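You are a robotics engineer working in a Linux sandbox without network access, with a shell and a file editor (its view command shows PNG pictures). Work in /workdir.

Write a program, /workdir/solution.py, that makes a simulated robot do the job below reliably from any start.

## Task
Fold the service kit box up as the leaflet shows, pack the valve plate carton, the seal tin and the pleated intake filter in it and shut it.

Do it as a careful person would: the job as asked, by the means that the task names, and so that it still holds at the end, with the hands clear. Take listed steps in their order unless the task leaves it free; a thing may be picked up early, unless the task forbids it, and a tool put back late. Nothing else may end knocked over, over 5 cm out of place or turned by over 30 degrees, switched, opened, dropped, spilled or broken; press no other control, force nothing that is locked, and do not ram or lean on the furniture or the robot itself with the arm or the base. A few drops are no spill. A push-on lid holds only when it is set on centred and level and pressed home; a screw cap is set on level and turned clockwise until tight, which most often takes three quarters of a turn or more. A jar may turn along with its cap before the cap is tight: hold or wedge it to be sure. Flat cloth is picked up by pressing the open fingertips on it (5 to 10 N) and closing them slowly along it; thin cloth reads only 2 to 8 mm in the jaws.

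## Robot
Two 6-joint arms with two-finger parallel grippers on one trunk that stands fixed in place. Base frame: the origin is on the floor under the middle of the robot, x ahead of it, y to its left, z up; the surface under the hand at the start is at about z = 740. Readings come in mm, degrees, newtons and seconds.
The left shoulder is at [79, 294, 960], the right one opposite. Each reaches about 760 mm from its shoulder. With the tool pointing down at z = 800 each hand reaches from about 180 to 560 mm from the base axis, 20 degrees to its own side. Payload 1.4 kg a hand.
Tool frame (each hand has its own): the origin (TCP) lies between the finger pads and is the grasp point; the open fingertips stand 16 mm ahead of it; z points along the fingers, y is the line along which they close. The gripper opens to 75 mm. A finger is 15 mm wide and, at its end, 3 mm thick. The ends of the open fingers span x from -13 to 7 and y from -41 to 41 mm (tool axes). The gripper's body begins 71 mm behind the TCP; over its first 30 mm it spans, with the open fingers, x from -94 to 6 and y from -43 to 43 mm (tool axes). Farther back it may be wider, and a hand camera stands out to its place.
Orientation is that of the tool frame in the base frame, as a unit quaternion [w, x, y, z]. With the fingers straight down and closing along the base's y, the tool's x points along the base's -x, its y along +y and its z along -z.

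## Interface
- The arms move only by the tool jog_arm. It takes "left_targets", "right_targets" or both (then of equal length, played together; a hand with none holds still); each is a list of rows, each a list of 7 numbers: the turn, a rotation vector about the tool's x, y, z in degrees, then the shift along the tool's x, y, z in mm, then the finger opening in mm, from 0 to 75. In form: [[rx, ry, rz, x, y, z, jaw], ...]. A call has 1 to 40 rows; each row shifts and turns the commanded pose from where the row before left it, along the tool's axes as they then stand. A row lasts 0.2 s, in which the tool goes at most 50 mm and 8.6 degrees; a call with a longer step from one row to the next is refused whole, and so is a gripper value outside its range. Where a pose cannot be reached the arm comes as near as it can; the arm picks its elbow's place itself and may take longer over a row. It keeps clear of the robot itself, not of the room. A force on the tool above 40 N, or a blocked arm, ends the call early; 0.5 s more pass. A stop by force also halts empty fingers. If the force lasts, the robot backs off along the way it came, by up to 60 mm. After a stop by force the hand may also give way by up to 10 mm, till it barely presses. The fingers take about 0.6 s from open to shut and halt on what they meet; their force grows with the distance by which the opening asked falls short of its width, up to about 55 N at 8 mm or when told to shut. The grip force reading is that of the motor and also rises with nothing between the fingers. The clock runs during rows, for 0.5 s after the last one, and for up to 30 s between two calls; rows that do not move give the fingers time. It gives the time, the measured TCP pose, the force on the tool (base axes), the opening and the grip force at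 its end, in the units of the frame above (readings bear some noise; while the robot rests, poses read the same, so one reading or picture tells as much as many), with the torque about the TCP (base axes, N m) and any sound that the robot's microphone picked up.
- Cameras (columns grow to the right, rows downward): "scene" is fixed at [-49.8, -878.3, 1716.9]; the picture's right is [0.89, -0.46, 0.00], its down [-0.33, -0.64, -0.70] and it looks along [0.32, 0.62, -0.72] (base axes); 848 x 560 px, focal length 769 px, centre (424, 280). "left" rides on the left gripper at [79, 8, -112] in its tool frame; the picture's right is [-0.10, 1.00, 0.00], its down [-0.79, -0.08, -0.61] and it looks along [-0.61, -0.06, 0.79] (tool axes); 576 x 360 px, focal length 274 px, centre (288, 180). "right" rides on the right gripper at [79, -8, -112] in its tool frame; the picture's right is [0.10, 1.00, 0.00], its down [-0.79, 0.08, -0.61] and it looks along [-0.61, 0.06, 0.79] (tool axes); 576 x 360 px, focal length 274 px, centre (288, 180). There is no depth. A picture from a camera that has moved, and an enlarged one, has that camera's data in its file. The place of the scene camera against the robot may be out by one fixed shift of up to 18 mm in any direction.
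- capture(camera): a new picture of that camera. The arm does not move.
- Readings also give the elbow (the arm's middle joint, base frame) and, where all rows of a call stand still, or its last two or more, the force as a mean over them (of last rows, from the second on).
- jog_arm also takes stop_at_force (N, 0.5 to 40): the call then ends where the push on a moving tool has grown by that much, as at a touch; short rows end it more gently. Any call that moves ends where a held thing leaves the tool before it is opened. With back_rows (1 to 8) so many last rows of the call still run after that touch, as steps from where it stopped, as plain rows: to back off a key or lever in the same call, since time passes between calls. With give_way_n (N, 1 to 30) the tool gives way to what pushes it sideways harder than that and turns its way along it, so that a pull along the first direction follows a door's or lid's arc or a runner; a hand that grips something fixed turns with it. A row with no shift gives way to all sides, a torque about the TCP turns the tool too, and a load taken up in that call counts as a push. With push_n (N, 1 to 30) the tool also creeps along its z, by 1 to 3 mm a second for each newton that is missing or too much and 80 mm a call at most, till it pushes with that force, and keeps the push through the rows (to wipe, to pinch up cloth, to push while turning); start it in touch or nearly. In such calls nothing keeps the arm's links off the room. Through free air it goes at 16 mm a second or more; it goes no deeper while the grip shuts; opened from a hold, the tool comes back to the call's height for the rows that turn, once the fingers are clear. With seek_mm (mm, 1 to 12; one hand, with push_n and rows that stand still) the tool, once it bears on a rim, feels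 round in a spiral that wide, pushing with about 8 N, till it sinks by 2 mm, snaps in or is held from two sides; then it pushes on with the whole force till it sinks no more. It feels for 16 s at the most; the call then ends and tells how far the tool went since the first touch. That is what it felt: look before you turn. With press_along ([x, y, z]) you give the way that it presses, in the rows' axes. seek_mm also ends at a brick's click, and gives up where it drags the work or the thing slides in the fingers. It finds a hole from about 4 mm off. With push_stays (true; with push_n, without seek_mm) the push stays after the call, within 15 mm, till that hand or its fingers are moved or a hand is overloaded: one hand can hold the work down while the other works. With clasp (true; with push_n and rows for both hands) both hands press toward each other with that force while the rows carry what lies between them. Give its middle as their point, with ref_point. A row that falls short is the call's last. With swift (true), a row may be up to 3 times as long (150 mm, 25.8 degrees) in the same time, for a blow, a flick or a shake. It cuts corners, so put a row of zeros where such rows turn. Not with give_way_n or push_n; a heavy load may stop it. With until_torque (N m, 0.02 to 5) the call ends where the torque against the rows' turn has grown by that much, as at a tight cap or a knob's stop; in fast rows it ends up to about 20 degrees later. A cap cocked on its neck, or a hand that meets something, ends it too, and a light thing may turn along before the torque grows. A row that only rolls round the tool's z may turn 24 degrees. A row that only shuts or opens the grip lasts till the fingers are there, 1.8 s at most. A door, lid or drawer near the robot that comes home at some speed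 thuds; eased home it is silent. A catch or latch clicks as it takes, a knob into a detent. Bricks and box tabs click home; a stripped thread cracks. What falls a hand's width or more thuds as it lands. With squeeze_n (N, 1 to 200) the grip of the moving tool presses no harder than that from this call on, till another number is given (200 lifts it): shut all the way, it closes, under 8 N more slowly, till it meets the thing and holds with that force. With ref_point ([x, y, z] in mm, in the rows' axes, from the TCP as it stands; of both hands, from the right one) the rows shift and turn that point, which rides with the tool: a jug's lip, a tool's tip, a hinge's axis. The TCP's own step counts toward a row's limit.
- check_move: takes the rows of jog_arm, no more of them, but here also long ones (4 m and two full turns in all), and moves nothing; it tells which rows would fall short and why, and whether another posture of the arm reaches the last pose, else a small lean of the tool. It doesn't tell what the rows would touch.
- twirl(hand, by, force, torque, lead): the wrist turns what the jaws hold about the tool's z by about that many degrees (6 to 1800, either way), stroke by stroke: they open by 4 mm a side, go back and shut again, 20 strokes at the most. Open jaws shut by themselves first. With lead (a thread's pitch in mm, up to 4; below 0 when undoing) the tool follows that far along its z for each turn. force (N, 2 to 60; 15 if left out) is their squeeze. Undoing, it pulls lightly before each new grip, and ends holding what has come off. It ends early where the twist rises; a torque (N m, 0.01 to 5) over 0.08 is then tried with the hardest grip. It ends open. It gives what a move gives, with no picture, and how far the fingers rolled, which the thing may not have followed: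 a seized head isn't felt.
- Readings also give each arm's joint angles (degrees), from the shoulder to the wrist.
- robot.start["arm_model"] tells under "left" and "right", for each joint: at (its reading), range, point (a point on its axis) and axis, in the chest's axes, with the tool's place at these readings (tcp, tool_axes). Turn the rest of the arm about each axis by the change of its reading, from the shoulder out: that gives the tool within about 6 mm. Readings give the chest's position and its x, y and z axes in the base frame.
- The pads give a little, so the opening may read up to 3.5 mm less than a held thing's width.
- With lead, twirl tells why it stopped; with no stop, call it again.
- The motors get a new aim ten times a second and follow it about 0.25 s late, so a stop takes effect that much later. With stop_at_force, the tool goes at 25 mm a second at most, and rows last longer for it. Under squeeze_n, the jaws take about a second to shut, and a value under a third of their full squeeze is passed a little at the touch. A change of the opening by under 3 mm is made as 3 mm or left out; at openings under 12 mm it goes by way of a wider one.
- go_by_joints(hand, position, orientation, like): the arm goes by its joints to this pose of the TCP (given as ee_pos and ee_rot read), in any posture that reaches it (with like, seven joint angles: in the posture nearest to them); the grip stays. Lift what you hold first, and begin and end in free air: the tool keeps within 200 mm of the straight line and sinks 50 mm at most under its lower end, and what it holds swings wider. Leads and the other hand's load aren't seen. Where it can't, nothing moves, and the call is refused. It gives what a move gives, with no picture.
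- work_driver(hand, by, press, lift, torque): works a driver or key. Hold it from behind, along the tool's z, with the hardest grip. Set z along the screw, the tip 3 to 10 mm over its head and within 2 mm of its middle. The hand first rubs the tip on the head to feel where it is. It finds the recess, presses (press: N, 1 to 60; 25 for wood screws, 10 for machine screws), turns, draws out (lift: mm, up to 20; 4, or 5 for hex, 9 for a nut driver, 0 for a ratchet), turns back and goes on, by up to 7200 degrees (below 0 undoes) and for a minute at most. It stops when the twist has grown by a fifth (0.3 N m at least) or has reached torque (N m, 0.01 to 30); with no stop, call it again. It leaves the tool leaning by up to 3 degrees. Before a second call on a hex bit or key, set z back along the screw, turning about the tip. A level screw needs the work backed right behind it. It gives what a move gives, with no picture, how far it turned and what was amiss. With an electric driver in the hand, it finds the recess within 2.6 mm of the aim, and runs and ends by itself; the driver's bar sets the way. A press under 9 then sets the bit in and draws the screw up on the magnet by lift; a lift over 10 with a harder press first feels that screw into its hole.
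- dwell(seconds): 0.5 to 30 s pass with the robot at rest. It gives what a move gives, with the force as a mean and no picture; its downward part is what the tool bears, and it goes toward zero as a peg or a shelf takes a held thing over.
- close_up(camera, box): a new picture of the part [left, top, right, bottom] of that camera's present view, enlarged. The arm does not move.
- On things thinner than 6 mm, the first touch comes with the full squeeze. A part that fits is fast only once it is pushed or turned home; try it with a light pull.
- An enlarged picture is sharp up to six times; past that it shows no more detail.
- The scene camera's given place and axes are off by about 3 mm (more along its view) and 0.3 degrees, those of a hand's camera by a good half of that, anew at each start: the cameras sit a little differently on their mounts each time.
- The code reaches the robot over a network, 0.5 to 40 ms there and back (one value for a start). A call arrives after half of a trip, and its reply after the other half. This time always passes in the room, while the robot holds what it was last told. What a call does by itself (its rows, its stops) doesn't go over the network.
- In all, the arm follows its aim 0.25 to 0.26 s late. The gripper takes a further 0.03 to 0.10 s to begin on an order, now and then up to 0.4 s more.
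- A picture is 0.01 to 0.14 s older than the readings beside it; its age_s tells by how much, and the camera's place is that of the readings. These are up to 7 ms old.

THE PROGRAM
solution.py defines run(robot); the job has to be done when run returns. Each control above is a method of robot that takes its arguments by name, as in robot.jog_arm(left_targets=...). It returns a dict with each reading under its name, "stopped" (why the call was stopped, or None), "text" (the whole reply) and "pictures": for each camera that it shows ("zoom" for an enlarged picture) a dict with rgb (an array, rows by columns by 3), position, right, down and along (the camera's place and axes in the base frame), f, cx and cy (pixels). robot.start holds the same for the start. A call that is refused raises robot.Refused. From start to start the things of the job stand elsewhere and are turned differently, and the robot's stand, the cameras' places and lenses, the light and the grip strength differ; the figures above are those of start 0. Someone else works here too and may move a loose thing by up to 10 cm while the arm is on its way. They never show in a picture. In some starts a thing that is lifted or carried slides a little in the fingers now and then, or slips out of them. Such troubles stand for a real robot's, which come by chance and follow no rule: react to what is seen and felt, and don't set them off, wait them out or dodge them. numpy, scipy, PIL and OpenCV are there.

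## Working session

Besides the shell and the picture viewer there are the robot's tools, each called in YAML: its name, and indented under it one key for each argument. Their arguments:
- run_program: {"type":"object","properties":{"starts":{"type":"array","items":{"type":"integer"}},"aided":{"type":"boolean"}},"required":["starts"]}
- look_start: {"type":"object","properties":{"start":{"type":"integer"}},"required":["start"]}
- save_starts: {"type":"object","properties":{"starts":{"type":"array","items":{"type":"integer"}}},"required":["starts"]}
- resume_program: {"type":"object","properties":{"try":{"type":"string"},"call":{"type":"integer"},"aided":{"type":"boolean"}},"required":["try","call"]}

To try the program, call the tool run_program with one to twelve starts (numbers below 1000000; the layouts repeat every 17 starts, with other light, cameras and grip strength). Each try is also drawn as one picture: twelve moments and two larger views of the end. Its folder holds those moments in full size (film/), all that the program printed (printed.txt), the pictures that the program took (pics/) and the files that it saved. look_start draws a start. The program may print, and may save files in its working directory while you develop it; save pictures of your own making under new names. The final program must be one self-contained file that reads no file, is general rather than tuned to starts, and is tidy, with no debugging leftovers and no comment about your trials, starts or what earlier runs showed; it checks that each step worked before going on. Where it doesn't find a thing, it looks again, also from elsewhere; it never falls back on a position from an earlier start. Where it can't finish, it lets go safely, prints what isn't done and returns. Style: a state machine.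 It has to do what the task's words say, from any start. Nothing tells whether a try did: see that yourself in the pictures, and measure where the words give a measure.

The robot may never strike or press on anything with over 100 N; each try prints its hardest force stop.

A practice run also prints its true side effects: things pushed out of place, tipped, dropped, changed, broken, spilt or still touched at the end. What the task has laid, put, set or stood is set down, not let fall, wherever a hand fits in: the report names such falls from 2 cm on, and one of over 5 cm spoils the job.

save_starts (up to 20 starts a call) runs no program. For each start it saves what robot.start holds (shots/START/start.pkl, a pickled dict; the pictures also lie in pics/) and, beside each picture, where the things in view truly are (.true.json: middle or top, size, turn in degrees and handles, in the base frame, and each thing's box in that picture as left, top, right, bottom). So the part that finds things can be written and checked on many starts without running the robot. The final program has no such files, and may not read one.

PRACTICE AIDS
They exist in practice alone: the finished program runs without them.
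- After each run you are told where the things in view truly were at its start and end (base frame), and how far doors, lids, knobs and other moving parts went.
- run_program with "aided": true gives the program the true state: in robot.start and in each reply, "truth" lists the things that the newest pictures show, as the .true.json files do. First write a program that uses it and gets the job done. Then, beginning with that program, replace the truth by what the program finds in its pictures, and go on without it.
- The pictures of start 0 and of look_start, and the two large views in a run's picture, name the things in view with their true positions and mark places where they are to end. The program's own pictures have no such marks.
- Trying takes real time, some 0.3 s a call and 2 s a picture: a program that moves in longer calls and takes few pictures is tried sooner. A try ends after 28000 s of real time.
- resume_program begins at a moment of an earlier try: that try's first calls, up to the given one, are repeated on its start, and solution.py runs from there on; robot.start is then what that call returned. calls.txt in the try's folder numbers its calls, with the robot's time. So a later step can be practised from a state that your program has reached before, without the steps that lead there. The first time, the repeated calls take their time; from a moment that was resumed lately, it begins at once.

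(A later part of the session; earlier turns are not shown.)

```bash
cd /workdir && ls && ls dev runs | head -100 && wc -l dev/*.py
```

```text
dev
mont.py
pics
runs
shots
solution.py
start0
v
dev:
__pycache__
card.py
core.py
dbg.py
dry.py
jl.py
job.py
lib.py
off.py
rig.py
t1.py
t2.py
t3.py
t4.py

runs:
002_start16
003_start14
004_start1
004_start12
005_start1
006_start6
007_start6
008_start6
009_start6
010_start6
011_start6
012_start6
013_start6
014_start6
015_start6
016_start6
017_start6
018_start6
019_start6
020_start6
021_start6
022_start6
023_start6
024_start6
025_start6
026_start6
027_start6
028_start6
029_start6
030_start6
031_start6
032_start6
033_start6
034_start6
035_start6
036_start6
037_start6
038_start6
039_start6
040_start6
041_start6
042_start6
043_start6
044_start6
  112 dev/card.py
  151 dev/core.py
   65 dev/dbg.py
   42 dev/dry.py
    8 dev/jl.py
  100 dev/job.py
  107 dev/lib.py
   29 dev/off.py
  128 dev/rig.py
    8 dev/t1.py
   14 dev/t2.py
   15 dev/t3.py
   18 dev/t4.py
  797 total
```

```bash
cd /workdir && cat dev/lib.py dev/card.py
```

```text
import re, numpy as np, pickle, math, time, copy
from scipy.spatial.transform import Rotation as Rot
np.set_printoptions(precision=1,suppress=True,linewidth=160)
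def unit(v): v=np.asarray(v,float); return v/np.linalg.norm(v)
def rv(v): return Rot.from_rotvec(np.radians(v)).as_matrix()
def tov(R): return np.degrees(Rot.from_matrix(R).as_rotvec())
def pose(R,p):
    T=np.eye(4); T[:3,:3]=R; T[:3,3]=p; return T
def inv(T): return pose(T[:3,:3].T,-T[:3,:3].T@T[:3,3])
def ap(T,p): return np.asarray(p,float)@T[:3,:3].T+T[:3,3]
def axes(z,x):
    z=unit(z); x=np.asarray(x,float); x=unit(x-z*(x@z)); return np.column_stack([x,np.cross(z,x),z])
def reading(r,h):
    w,x,y,z=r[h+'_ee_rot']; return pose(Rot.from_quat([x,y,z,w]).as_matrix(),r[h+'_ee_pos'])
def lerp(A,B,t): return pose(A[:3,:3]@rv(t*tov(A[:3,:3].T@B[:3,:3])),A[:3,3]+t*(B[:3,3]-A[:3,3]))
def at(R,tip,off=(0,0,16)): return pose(R,np.asarray(tip,float)-R@np.asarray(off,float))
def shift(T,d): return pose(T[:3,:3],T[:3,3]+d)
IDX=[0,1,3,4,5,6]
class Kin:
    def __init__(s,start,h):
        m=start['arm_model'][h]; c=np.array(start['chest position'])
        s.q0=np.array(m['at'])[IDX]; s.P=np.array(m['point'])[IDX]+c
        s.A=np.array([unit(m['axis'][i]) for i in IDX]); s.lim=np.array(m['range'])[IDX]
        s.T0=pose(Rot.from_matrix(np.array(m['tool_axes']).T).as_matrix(),np.array(m['tcp'])+c)
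    def fk(s,q,jac=False):
        M=np.eye(4); P=[];A=[]
        for i in range(6):
            P.append(ap(M,s.P[i])); A.append(M[:3,:3]@s.A[i])
            a=s.A[i]; t=math.radians(q[i]-s.q0[i]); K=np.array([[0,-a[2],a[1]],[a[2],0,-a[0]],[-a[1],a[0],0]])
            R=np.eye(3)+math.sin(t)*K+(1-math.cos(t))*K@K
            M=M@pose(R,s.P[i]-R@s.P[i])
        T=M@s.T0
        if not jac: return T
        P=np.array(P);A=np.array(A)
        return T,np.vstack([np.cross(A,T[:3,3]-P).T,A.T]),P
    def ik(s,T,q=None,n=40,slack=0):
        q=np.array(s.q0 if q is None else q,float)
        for i in range(n):
            F,J,_=s.fk(q,True); e=np.r_[T[:3,3]-F[:3,3],200*np.radians(tov(T[:3,:3]@F[:3,:3].T))]
            if np.linalg.norm(e)<0.05: break
            J=J*np.array([1,1,1,200,200,200])[:,None]
            d=np.degrees(np.linalg.solve(J.T@J+100*np.eye(6),J.T@e)); d*=min(1,20/abs(d).max())
            q=np.clip(q+d,s.lim[:,0]+slack,s.lim[:,1]+slack)
        return q,np.linalg.norm(e)
H=('left','right')
class Bot:
    def __init__(s,robot,cmd=None):
        s.r=robot; s.last=robot.start; s.log=[]
        s.cmd={h:reading(robot.start,h) for h in H} if cmd is None else cmd
        s.jaw={h:75. if robot.start[h+'_finger_gap']>70 else robot.start[h+'_finger_gap'] for h in H}
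        s.truth={}; s.note(robot.start,'start',None)
    def note(s,r,what,arg):
        for t in r.get('truth',[]): s.truth[t['name'].replace('service kit box ','')]=t
        s.log.append((what,arg,{k:v for k,v in r.items() if k not in('pictures',)},{h:s.cmd[h].copy() for h in H}))
        if 'left_ee_pos' in r: s.last=r
        return r
    def save(s): pickle.dump(s.log,open('log.pkl','wb'))
    def T(s,h): return reading(s.last,h)
    def F(s,h): return np.array(s.last[h+'_force'])
    def q(s,h): return np.array(s.last[h+'_joint angles'])[IDX]
    def go(s,left=None,right=None,v=25,w=7,jaw=None,hold=0,**kw):
        W={h:([p] if isinstance(p,np.ndarray) else list(p)) for h,p in (('left',left),('right',right)) if p is not None}
        jaw=jaw or {}
        for h in jaw: W.setdefault(h,[s.cmd[h]])
        n=max(len(p) for p in W.values()); path={h:[] for h in W}; cur={h:s.cmd[h] for h in W}
        for i in range(n):
            nxt={h:W[h][min(i,len(W[h])-1)] for h in W}
            k=max(1,*[math.ceil(max(np.linalg.norm(nxt[h][:3,3]-cur[h][:3,3])/v,np.linalg.norm(tov(cur[h][:3,:3].T@nxt[h][:3,:3]))/w)-1e-6) for h in W])
            for h in W: path[h]+=[lerp(cur[h],nxt[h],(j+1)/k) for j in range(k)]
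            cur=nxt
        for h in W: path[h]+=[cur[h]]*hold
        s.jaw.update(jaw); N=len(next(iter(path.values())))
        for a in range(0,N,40):
            rows={}
            for h in W:
                rr=[]
                for T in path[h][a:a+40]:
                    D=inv(s.cmd[h])@T; rr.append([*map(float,tov(D[:3,:3])),*map(float,D[:3,3]),float(s.jaw[h])]); s.cmd[h]=T
                rows[h+'_targets']=rr
            r=s.r.jog_arm(**rows,**kw); s.note(r,'jog',(rows,kw))
            if r['stopped']:
                print('STOPPED',r['stopped'])
                for h in W: s.cmd[h]=s.T(h)
                break
            m=re.findall(r'(left|right) hand out of reach.*?row (\d+)(.*)',r['text'])
            if m:
                print('SHORT',m); k=min(int(x[1]) for x in m)
                for h in W: s.cmd[h]=path[h][a+k-1]
                break
        return r
    def snap(s,cam,box=None,name=None):
        r=s.r.capture(camera=cam) if box is None else s.r.close_up(camera=cam,box=[int(b) for b in box])
        s.note(r,'pic',(cam,box)); return next(iter(r['pictures'].values()))
    def zoom(s,p,half=120,cam='scene'):
        c=s.r.start['pictures'][cam] if not hasattr(s,'scene') else s.scene
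        u=proj(c,p); k=half*c['f']/np.linalg.norm(np.array(p)-c['position'])
        x=np.clip(u[0],k*1.5,848-k*1.5); y=np.clip(u[1],k,560-k)
        return s.snap(cam,[x-k*1.5,y-k,x+k*1.5,y+k])
    def box(s):
        t=s.truth['service kit box']; return pose(rv([0,0,t['yaw']]),[t['centre'][0],t['centre'][1],740.])
    def angles(s): return ' '.join(f"{''.join(w[0] for w in n.split()) if ' ' in n else n}={t['now']:.0f}" for n,t in sorted(s.truth.items()) if 'now' in t and abs(t['now'])>0.6)
    def show(s,tag,h):
        t=s.truth.get('service kit box',{}); B=s.box() if t else np.eye(4); T=s.T(h)
        print(f"{tag:8s} n={len(s.log)-1} tip",ap(inv(B),ap(T,[0,0,16])),'cmd-read',B[:3,:3].T@(ap(s.cmd[h],[0,0,16])-ap(T,[0,0,16])),'F',B[:3,:3].T@s.F(h),'gap',s.last[h+'_finger_gap'],'box',t.get('centre'),t.get('yaw'),t.get('tilt'),s.angles())
def proj(c,p):
    d=np.asarray(p,float)-c['position']; z=d@c['along']
    return np.stack([c['cx']+c['f']*(d@c['right'])/z,c['cy']+c['f']*(d@c['down'])/z],-1)
from lib import *
import cv2
THICK=3.0
def mirror(half): return half+[(-x,y) for x,y in half[::-1]]
def flip(p): return [(-x,y) for x,y in p[::-1]]
SIDE=[(86.5,-68.2),(135,-68.2),(135,68.2),(86.5,68.2)]
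FEAR=[(90,-68.2),(90,-127),(123.3,-127),(133.2,-107.2),(133.2,-68.2)]
BEAR=[(90,68.2),(133.2,68.2),(133.2,105),(123.3,124.8),(90,124.8)]
WING=[(82,127),(91,128.7),(98.5,134),(106.5,143),(114.5,155),(122.3,171),(122.3,232.3),(82,248)]
# name: parent, point on crease, axis, outline (counter-clockwise, flat blank)
PANELS={
 'base':(None,(0,0),(1,0),mirror([(86.5,-71.6),(86.5,71.6)])),
 'front':('base',(0,-71.6),(-1,0),mirror([(87.8,-119.6),(87.8,-71.6)])),
 'top':('front',(0,-119.6),(-1,0),mirror([(84.5,-126.6),(84.5,-119.6)])),
 'inner':('top',(0,-126.6),(-1,0),mirror([(30,-172),(32,-175),(63,-175),(65,-172),(81,-172),(84.3,-126.6)])),
 'back':('base',(0,71.6),(1,0),mirror([(87,71.6),(87,120.5)])),
 'lid':('back',(0,119.7),(1,0),mirror([(83,119.7),(83,254.5)])),
 'flap':('lid',(0,252.4),(1,0),mirror([(78,252.4),(65.6,294.2)])),
 'side+':('base',(86.5,0),(0,-1),SIDE),'side-':('base',(-86.5,0),(0,1),flip(SIDE)),
 'fear+':('side+',(111,-68.2),(-1,0),FEAR),'fear-':('side-',(-111,-68.2),(-1,0),flip(FEAR)),
 'bear+':('side+',(111,68.2),(1,0),BEAR),'bear-':('side-',(-111,68.2),(1,0),flip(BEAR)),
 'wing+':('lid',(82,186),(0,-1),WING),'wing-':('lid',(-82,186),(0,1),flip(WING))}
TRUE={'front':'front wall','top':'wall top','inner':'inner wall','back':'back wall','lid':'lid','flap':'lid flap','side+':'right side','side-':'left side','fear+':'right front ear','fear-':'left front ear','bear+':'right back ear','bear-':'left back ear','wing+':'right lid wing','wing-':'left lid wing'}
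def frames(ang):
    F={}
    for n,(par,p,a,_) in PANELS.items():
        if par is None: F[n]=np.eye(4); continue
        R=rv(np.array([*a,0.])*ang.get(n,0)); p=np.array([*p,THICK/2]); F[n]=F[par]@pose(R,p-R@p)
    return F
def _samples():
    S={}
    for n,(_,_,_,poly) in PANELS.items():
        poly=np.array(poly,float); P=[];D=[]
        for a,b in zip(poly,np.roll(poly,-1,0)):
            L=np.linalg.norm(b-a); k=int(L/4)
            for i in range(k): P.append(a+(b-a)*(i+.5)/k); D.append((b-a)/L)
        S[n]=np.c_[P,np.zeros(len(P))],np.c_[D,np.zeros(len(P))]
    return S
SAMPLES=_samples()
def campose(c): return pose(Rot.from_matrix(np.column_stack([c['right'],c['down'],c['along']])).as_matrix(),c['position'])
def pix(c,P): z=np.maximum(P[...,2:],5); return P[...,:2]/z*c['f']+[c['cx']-.5,c['cy']-.5]
def mask(c,M,ang,names=PANELS):
    F=frames(ang); m=np.zeros(c['rgb'].shape[:2],'u1')
    for n in names:
        poly=np.array(PANELS[n][3],float); T=M@F[n]
        q=[np.round(np.clip(pix(c,ap(T,np.c_[poly,np.full(len(poly),z)])),-4000,4000)*16).astype('i4') for z in (0,THICK)]
        for a in q: cv2.fillPoly(m,[a],255,shift=4)
        for i in range(len(poly)): cv2.fillConvexPoly(m,np.array([q[0][i-1],q[0][i],q[1][i],q[1][i-1]]),255,shift=4)
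    return m
def look_up(im,u):
    u=np.asarray(u,'f4'); sh=u.shape[:-1]; u=u.reshape(len(u),-1,2)
    return cv2.remap(im,u[...,0],u[...,1],cv2.INTER_LINEAR,borderMode=cv2.BORDER_CONSTANT).reshape(sh)
def colours(c):
    if 'mat' not in c:
        im=cv2.GaussianBlur(c['rgb'].astype('f4'),(0,0),.8); r,g,b=im.transpose(2,0,1); s=r+g+b+15
        gr=(g-r)/s; rb=(r-b)/s
        c['mat']=np.clip((gr-.015)/.08,0,1)
        c['card']=np.clip((-gr-.02)/.03,0,1)*np.clip((rb-.07)/.04,0,1)
        c['gr']=g-r
    return c['mat'],c['card']
def outline(c,M,ang):
    """model edge points on the silhouette: panel names, local points, pixels, outward normals"""
    F=frames(ang); m=mask(c,M,ang); N=[];P=[];U=[];V=[]
    for n,(p,d) in SAMPLES.items():
        T=M@F[n]; lo,hi=pix(c,ap(T,p)),pix(c,ap(T,p+[0,0,THICK])); t=pix(c,ap(T,p+d))-lo
        t/=np.linalg.norm(t,axis=1,keepdims=True)+1e-9; nr=np.c_[t[:,1],-t[:,0]]
        for sg in (1,-1):
            v=sg*nr; up=((hi-lo)*v).sum(1)>0; u=np.where(up[:,None],hi,lo)
            ok=(look_up(m,u+2*v)<60)&(look_up(m,u+4*v)<60)&(look_up(m,u-1.5*v)>128)&(ap(T,p)[:,2]>20)
            ok&=(u>3).all(1)&(u<np.array(m.shape[::-1])-4).all(1)
            N+=[n]*ok.sum(); P.append((p+up[:,None]*[0,0,THICK])[ok]); U.append(u[ok]); V.append(v[ok])
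    return np.array(N),np.vstack(P),np.vstack(U),np.vstack(V)
def seek_edges(c,U,V,reach):
    mat,card=colours(c); k=4; s=np.arange(-reach-k-3,reach+k+1,1.0); u=U[:,None]+s[None,:,None]*V[:,None]
    A,C=look_up(mat,u),look_up(card,u); cs=lambda X:np.c_[np.zeros(len(X)),np.cumsum(X,1)]
    A,C=cs(A),cs(C); i=np.arange(k+3,len(s)-k+1)
    sc=((A[:,i+k]-A[:,i])-(A[:,i]-A[:,i-k]))/k
    sc=sc*np.clip((C[:,i]-C[:,i-k-3])/2.5,0,1); off=s[i]-.5
    j=(sc-.25*np.abs(off)/reach).argmax(1); good=sc[np.arange(len(U)),j]>.5; d=off[j]
    t=np.arange(-3,3.1,.5); G=look_up(c['gr'],U[:,None]+(d[:,None]+t)[...,None]*V[:,None])
    g=np.maximum(np.diff(G,axis=1),0)**2+1e-9
    return d+(g*(t[1:]-.25)).sum(1)/g.sum(1),good
PIV=np.array([0,0,150.])
def nudge(x): R=rv(x[:3]); return pose(R,PIV-R@PIV+x[3:6])
def nudge_of(D): return np.r_[tov(D[:3,:3]),ap(D,PIV)-PIV]
def fit(c,M0,ang,free=None,prior=np.diag([16.]*3+[100.]*3),reaches=(30,18,10,6,4,3)):
    """M: box frame -> camera frame. prior: camera turn (deg) / shift (mm) about M0"""
    free=free or {}; names=list(free); a0=np.array([ang.get(n,0.) for n in names]); ang=dict(ang)
    S=np.diag(np.r_[np.zeros(6),[free[n]**2 for n in names]]); S[:6,:6]=prior; W=np.linalg.inv(S); x=np.zeros(len(S))
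    def state(x): return nudge(x)@M0,{**ang,**dict(zip(names,a0+x[6:]))}
    for reach in reaches:
        M,an=state(x); N,P,U,V=outline(c,M,an)
        if len(N)<10: return M,an,0,99,S
        d,good=seek_edges(c,U,V,reach); N,P,U,V,d=N[good],P[good],U[good],V[good],d[good]
        if len(N)<10: return M,an,0,99,S
        tgt=U+d[:,None]*V; groups=[(n,N==n) for n in set(N)]
        def res(x):
            M,an=state(x); F=frames(an); Q=np.zeros_like(P)
            for n,k in groups: Q[k]=ap(M@F[n],P[k])
            return ((pix(c,Q)-tgt)*V).sum(1)
        for it in range(3):
            r=res(x); J=np.array([(res(x+.01*e)-r)/.01 for e in np.eye(len(x))]).T
            s=max(.6,reach/5); w=1/(1+(r/s)**2)/(3*s)**2
            Hs=J.T@(w[:,None]*J)+W; x=x-np.linalg.solve(Hs,J.T@(w*r)+W@x)
    r=res(x); M,an=state(x)
    return M,an,int((abs(r)<1.5).sum()),float(np.median(abs(r))),np.linalg.inv(Hs)
def draw(c,M,ang,k=1,col=(255,255,0)):
    im=cv2.resize((255*(c['rgb']/255.)**.7).astype('u1'),None,fx=k,fy=k,interpolation=cv2.INTER_CUBIC); F=frames(ang)
    for n,v in PANELS.items():
        p=np.array(v[3],float); u=(pix(c,ap(M@F[n],np.c_[p,np.full(len(p),THICK)]))+.5)*k-.5
        cv2.polylines(im,[np.round(np.clip(u,-4000,4000)*16).astype('i4')],True,col,1,cv2.LINE_AA,4)
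    return im
```

```bash
cd /workdir && cat dev/rig.py
```

```text
from card import *
class Trouble(Exception):
    """A step did not go as planned."""
SERVO=np.array([80,80,80,10,10,10.])
TIP=np.array([0,0,16.]); TABLE=740.
class Way:
    def __init__(s,T,force=(0,0,0),jaw=None,pt=TIP): s.T=T; s.force=np.array(force,float); s.jaw=jaw; s.pt=np.array(pt,float)
class Arm:
    def __init__(s,start,h):
        s.kin=Kin(start,h); s.cmd=reading(start,h); s.q=s.kin.ik(s.cmd)[0]; s.sent=s.q.copy(); s.want=s.q.copy(); s.q_seen=s.q.copy()
        s.mount=inv(s.cmd)@campose(start['pictures'][h]) if h in start['pictures'] else None
        s.jaw=75.; s.force=np.zeros(3); s.pt=TIP; s.sense=np.zeros(6); s.off=np.zeros(6); s.longer=3.
        s.band=np.array([[.25,1.3,.3,.4,.55,.6],[.25,1.2,1.1,.4,.55,.6]])
    def fk(s,q): return s.kin.fk(q+s.off)@pose(np.eye(3),[0,0,s.longer])
    def halt(s,r,h): s.cmd=reading(r,h); s.sent=s.q.copy(); s.want=s.q.copy(); s.force=np.zeros(3)
    def now(s): return s.fk(s.q)
    def aim(s): return s.fk(s.want)
    def ik(s,T,seed=None):
        q,err=s.kin.ik(T@pose(np.eye(3),[0,0,-s.longer]),(s.want if seed is None else seed)+s.off,slack=s.off)
        return q-s.off,err
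    def order(s,q,force,pt):
        """Joint aims that bring the soft joints to q against their friction and a push."""
        s.sense=np.clip(s.sense+(q-s.want)*5,-1,1); s.want=q
        T,J,_=s.kin.fk(q+s.off,True); load=np.degrees((J[:3].T@force+J[3:].T@np.cross(T[:3,:3]@pt,force))/1000/SERVO)
        return np.clip(q+load+s.sense*s.band.mean(0)+(s.band[0]-s.band[1])/2,s.kin.lim[:,0]+.5,s.kin.lim[:,1]-.5)
class Rig:
    WANDER=np.array([.25,.3,.4,.6,.3,.6])
    def __init__(s,robot):
        s.robot=robot; s.last=robot.start; s.arm={h:Arm(robot.start,h) for h in H}; s.heard=''
        s.x=np.zeros(27); s.P=np.diag(np.r_[np.tile(np.r_[[1.5,2.5,3,3.5,2,4],s.WANDER],2),100,100,30]**2); s.ang={}
    def call(s,name,**kw):
        r=getattr(s.robot,name)(**kw)
        if 'left_ee_pos' in r:
            s.last=r
            for h,a in s.arm.items(): a.q=a.kin.ik(reading(r,h),np.array(r[h+'_joint angles'])[IDX])[0]
        s.heard+=' '.join(re.findall(r'click\w*|thud\w*',r['text']))
        return r
    def box(s,x=None):
        x=s.x if x is None else x; return pose(rv([0,0,x[26]]),[x[24],x[25],TABLE])
    def loosen(s,mm,deg): s.P[24:,24:]+=np.diag([mm**2,mm**2,deg**2])
    def gap(s,h): return s.last[h+'_finger_gap']
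    def move(s,plan,speed=25,turn=6,rest=0,joints=False,**kw):
        plan={h:(p if isinstance(p,list) else [p]) for h,p in plan.items()}
        cur={h:Way(s.arm[h].aim(),s.arm[h].force,s.arm[h].jaw,s.arm[h].pt) for h in plan}; q={h:s.arm[h].want for h in plan}; path=[]
        for i in range(max(map(len,plan.values()))):
            nxt={h:copy.copy(p[min(i,len(p)-1)]) for h,p in plan.items()}; q0=dict(q); n=1
            for h,w in nxt.items():
                c=cur[h]; w.jaw=c.jaw if w.jaw is None else w.jaw
                n=max(n,np.linalg.norm(w.T[:3,3]-c.T[:3,3])/speed,np.linalg.norm(tov(c.T[:3,:3].T@w.T[:3,:3]))/turn,np.linalg.norm(w.force-c.force)/5)
            if joints:
                end={h:s.reach(h,w.T,None) for h,w in nxt.items()}; n=max(n,*[abs(end[h]-q0[h]).max()/turn/1.3 for h in nxt])
            n=math.ceil(n-1e-6)
            for t in np.arange(1,n+1)/n:
                row={}
                for h,w in nxt.items():
                    c=cur[h]; q[h]=q0[h]+t*(end[h]-q0[h]) if joints else s.reach(h,lerp(c.T,w.T,t),q[h])
                    row[h]=(q[h],c.force+t*(w.force-c.force),w.pt,w.jaw if min(w.jaw,c.jaw)==0 else c.jaw+t*(w.jaw-c.jaw))
                path.append(row)
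            cur=nxt
        steps=[{h:(s.arm[h].order(*r[:3]),r[3]) for h,r in row.items()} for row in path]
        for h,w in cur.items(): s.arm[h].force,s.arm[h].pt=w.force,w.pt
        return s.play(steps+steps[-1:]*rest,rest>1,**kw)
    def grip(s,h,jaw,squeeze=200):
        s.arm[h].jaw=jaw; r=s.call('jog_arm',**{h+'_targets':[[0]*6+[float(jaw)]]},squeeze_n=squeeze)
        if r['stopped']: s.arm[h].halt(r,h); raise Trouble(r['stopped'])
    def reach(s,h,T,seed):
        a=s.arm[h]
        if seed is None:
            d=T[:3,3]-a.kin.P[0]; az=np.degrees(np.arctan2(d[1],d[0])); seed=np.array([az,35,75,60,90,0.])
        q,err=a.ik(T,seed)
        if err>8: raise Trouble(f'the {h} hand cannot reach {T[:3,3].round()}')
        return q
    def easy(s,h,T):
        """Whether the arm reaches T with something to spare at every joint."""
        try: q=s.reach(h,T,None)
        except Trouble: return False
        lim=s.arm[h].kin.lim; return min((q-lim[:,0]).min(),(lim[:,1]-q).min())>3 and q[2]>28
    def play(s,steps,learn=False,**kw):
        before={h:s.arm[h].q.copy() for h in steps[0]}; prev={h:s.arm[h].cmd for h in before}; rows=[]
        for step in steps:
            T={h:s.arm[h].kin.fk(step[h][0]) for h in before}
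            n=max(1,*[math.ceil(max(np.linalg.norm(T[h][:3,3]-prev[h][:3,3])/49,np.linalg.norm(tov(prev[h][:3,:3].T@T[h][:3,:3]))/8.5)) for h in T])
            rows+=[{h:(lerp(prev[h],T[h],(j+1)/n),step[h][1]) for h in T} for j in range(n)]; prev=T
        for i in range(0,len(rows),40):
            part=rows[i:i+40]; targets={}
            for h in before:
                chain=[s.arm[h].cmd]+[row[h][0] for row in part]; deltas=[inv(A)@B for A,B in zip(chain,chain[1:])]
                targets[h+'_targets']=[[*map(float,tov(D[:3,:3])),*map(float,D[:3,3]),float(np.clip(row[h][1],0,75))] for D,row in zip(deltas,part)]
            r=s.call('jog_arm',**targets,**kw)
            short=re.findall(r'(left|right) hand out of reach.*?row (\d+)',r['text'])
            done=part[min(int(n) for _,n in short)-1 if short else -1]
            for h in before:
                a=s.arm[h]; a.cmd,a.jaw=done[h]; a.sent=a.kin.ik(a.cmd,a.q)[0]
                if r['stopped'] or short: a.want=a.q.copy(); a.force=np.zeros(3)
                if r['stopped'] or h in dict(short): a.cmd=reading(r,h); a.sent=a.q.copy()
            if r['stopped'] or short: raise Trouble(r['stopped'] or re.search(r'.*out of reach.*',r['text'])[0])
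        for h in before:
            a=s.arm[h]; lag,went=a.sent-a.q,a.q-before[h]
            for j in range(6):
                if learn and not a.force.any() and abs(went[j])>.3 and went[j]*a.sense[j]>.99*abs(went[j]) and abs(lag[j])<(2.2 if j in(1,2) else 1.2):
                    side=int(went[j]<0); a.band[side,j]+=.4*(lag[j]*np.sign(went[j])-a.band[side,j])
    def settle(s,h,tol=1.5,tries=3):
        a=s.arm[h]
        for _ in range(tries):
            if np.linalg.norm(ap(a.now(),a.pt)-ap(a.aim(),a.pt))<tol: return
            e=a.want-a.q; sg=np.sign(e); band=np.where(e>0,a.band[0],a.band[1]); big=abs(e)>np.array([.08,.08,.08,.15,.15,.4])
            q=np.where((a.sent-a.q)*sg>band-.2,a.sent+np.clip(e,-1,1),a.want+sg*band); a.sense=np.where(big,sg,a.sense)
            s.play([{h:(np.where(big,q,a.sent),a.jaw)}]*2,True)
    def picture(s,cam): return s.call('capture',camera=cam)['pictures'][cam]
    def see(s,h,c=None,free=None):
        c=s.picture(h) if c is None else c; a=s.arm[h]; o=12*H.index(h); q=a.kin.ik(campose(c)@inv(a.mount),a.q)[0]
        rho=np.exp(-abs(q-a.q_seen)/25-np.linalg.norm(q-a.q_seen)/60); a.q_seen=q; e=slice(o+6,o+12)
        s.x[e]*=rho; s.P[e]*=rho[:,None]; s.P[:,e]*=rho; s.P[e,e]+=np.diag((1-rho**2)*s.WANDER**2)
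        view=lambda x:inv(a.kin.fk(q+x[o:o+6]+x[e])@a.mount)@s.box(x)
        def slope(x): Mi=inv(view(x)); return np.array([nudge_of(view(x+.01*d)@Mi)/.01 for d in np.eye(27)]).T
        G=slope(s.x); S=G@s.P@G.T+np.diag([.05]*3+[.3]*3)**2; M0=view(s.x)
        sd=c['f']*np.sqrt(np.radians(1)**2*(S[0,0]+S[1,1])+(S[3,3]+S[4,4])/200**2)
        M,an,n,err,cov=fit(c,M0,s.ang,free,S,[k for k in (30,18,10) if k<3*sd or k==10]+[6,4,3])
        ok=n>=30 and err<.6
        if ok:
            x=s.x.copy(); Rm=np.linalg.inv(np.linalg.inv(cov[:6,:6])-.999*np.linalg.inv(S)); z=nudge_of(M@inv(M0)); z=z+Rm@np.linalg.solve(S,z)
            for it in range(3):
                G=slope(x); K=s.P@G.T@np.linalg.inv(G@s.P@G.T+Rm+np.diag([.05]*3+[.3]*3)**2)
                x=s.x+K@(z-nudge_of(view(x)@inv(M0))+G@(x-s.x))
            s.x=x; s.P=s.P-K@G@s.P; s.P=(s.P+s.P.T)/2; s.ang.update(an)
        for k,g in enumerate(H): s.arm[g].off=s.x[12*k:12*k+6]+s.x[12*k+6:12*k+12]
        s.fitted=(h,n,round(err,2),nudge_of(M@inv(M0)),{k:round(an[k]) for k in free or {}})
        return ok
```

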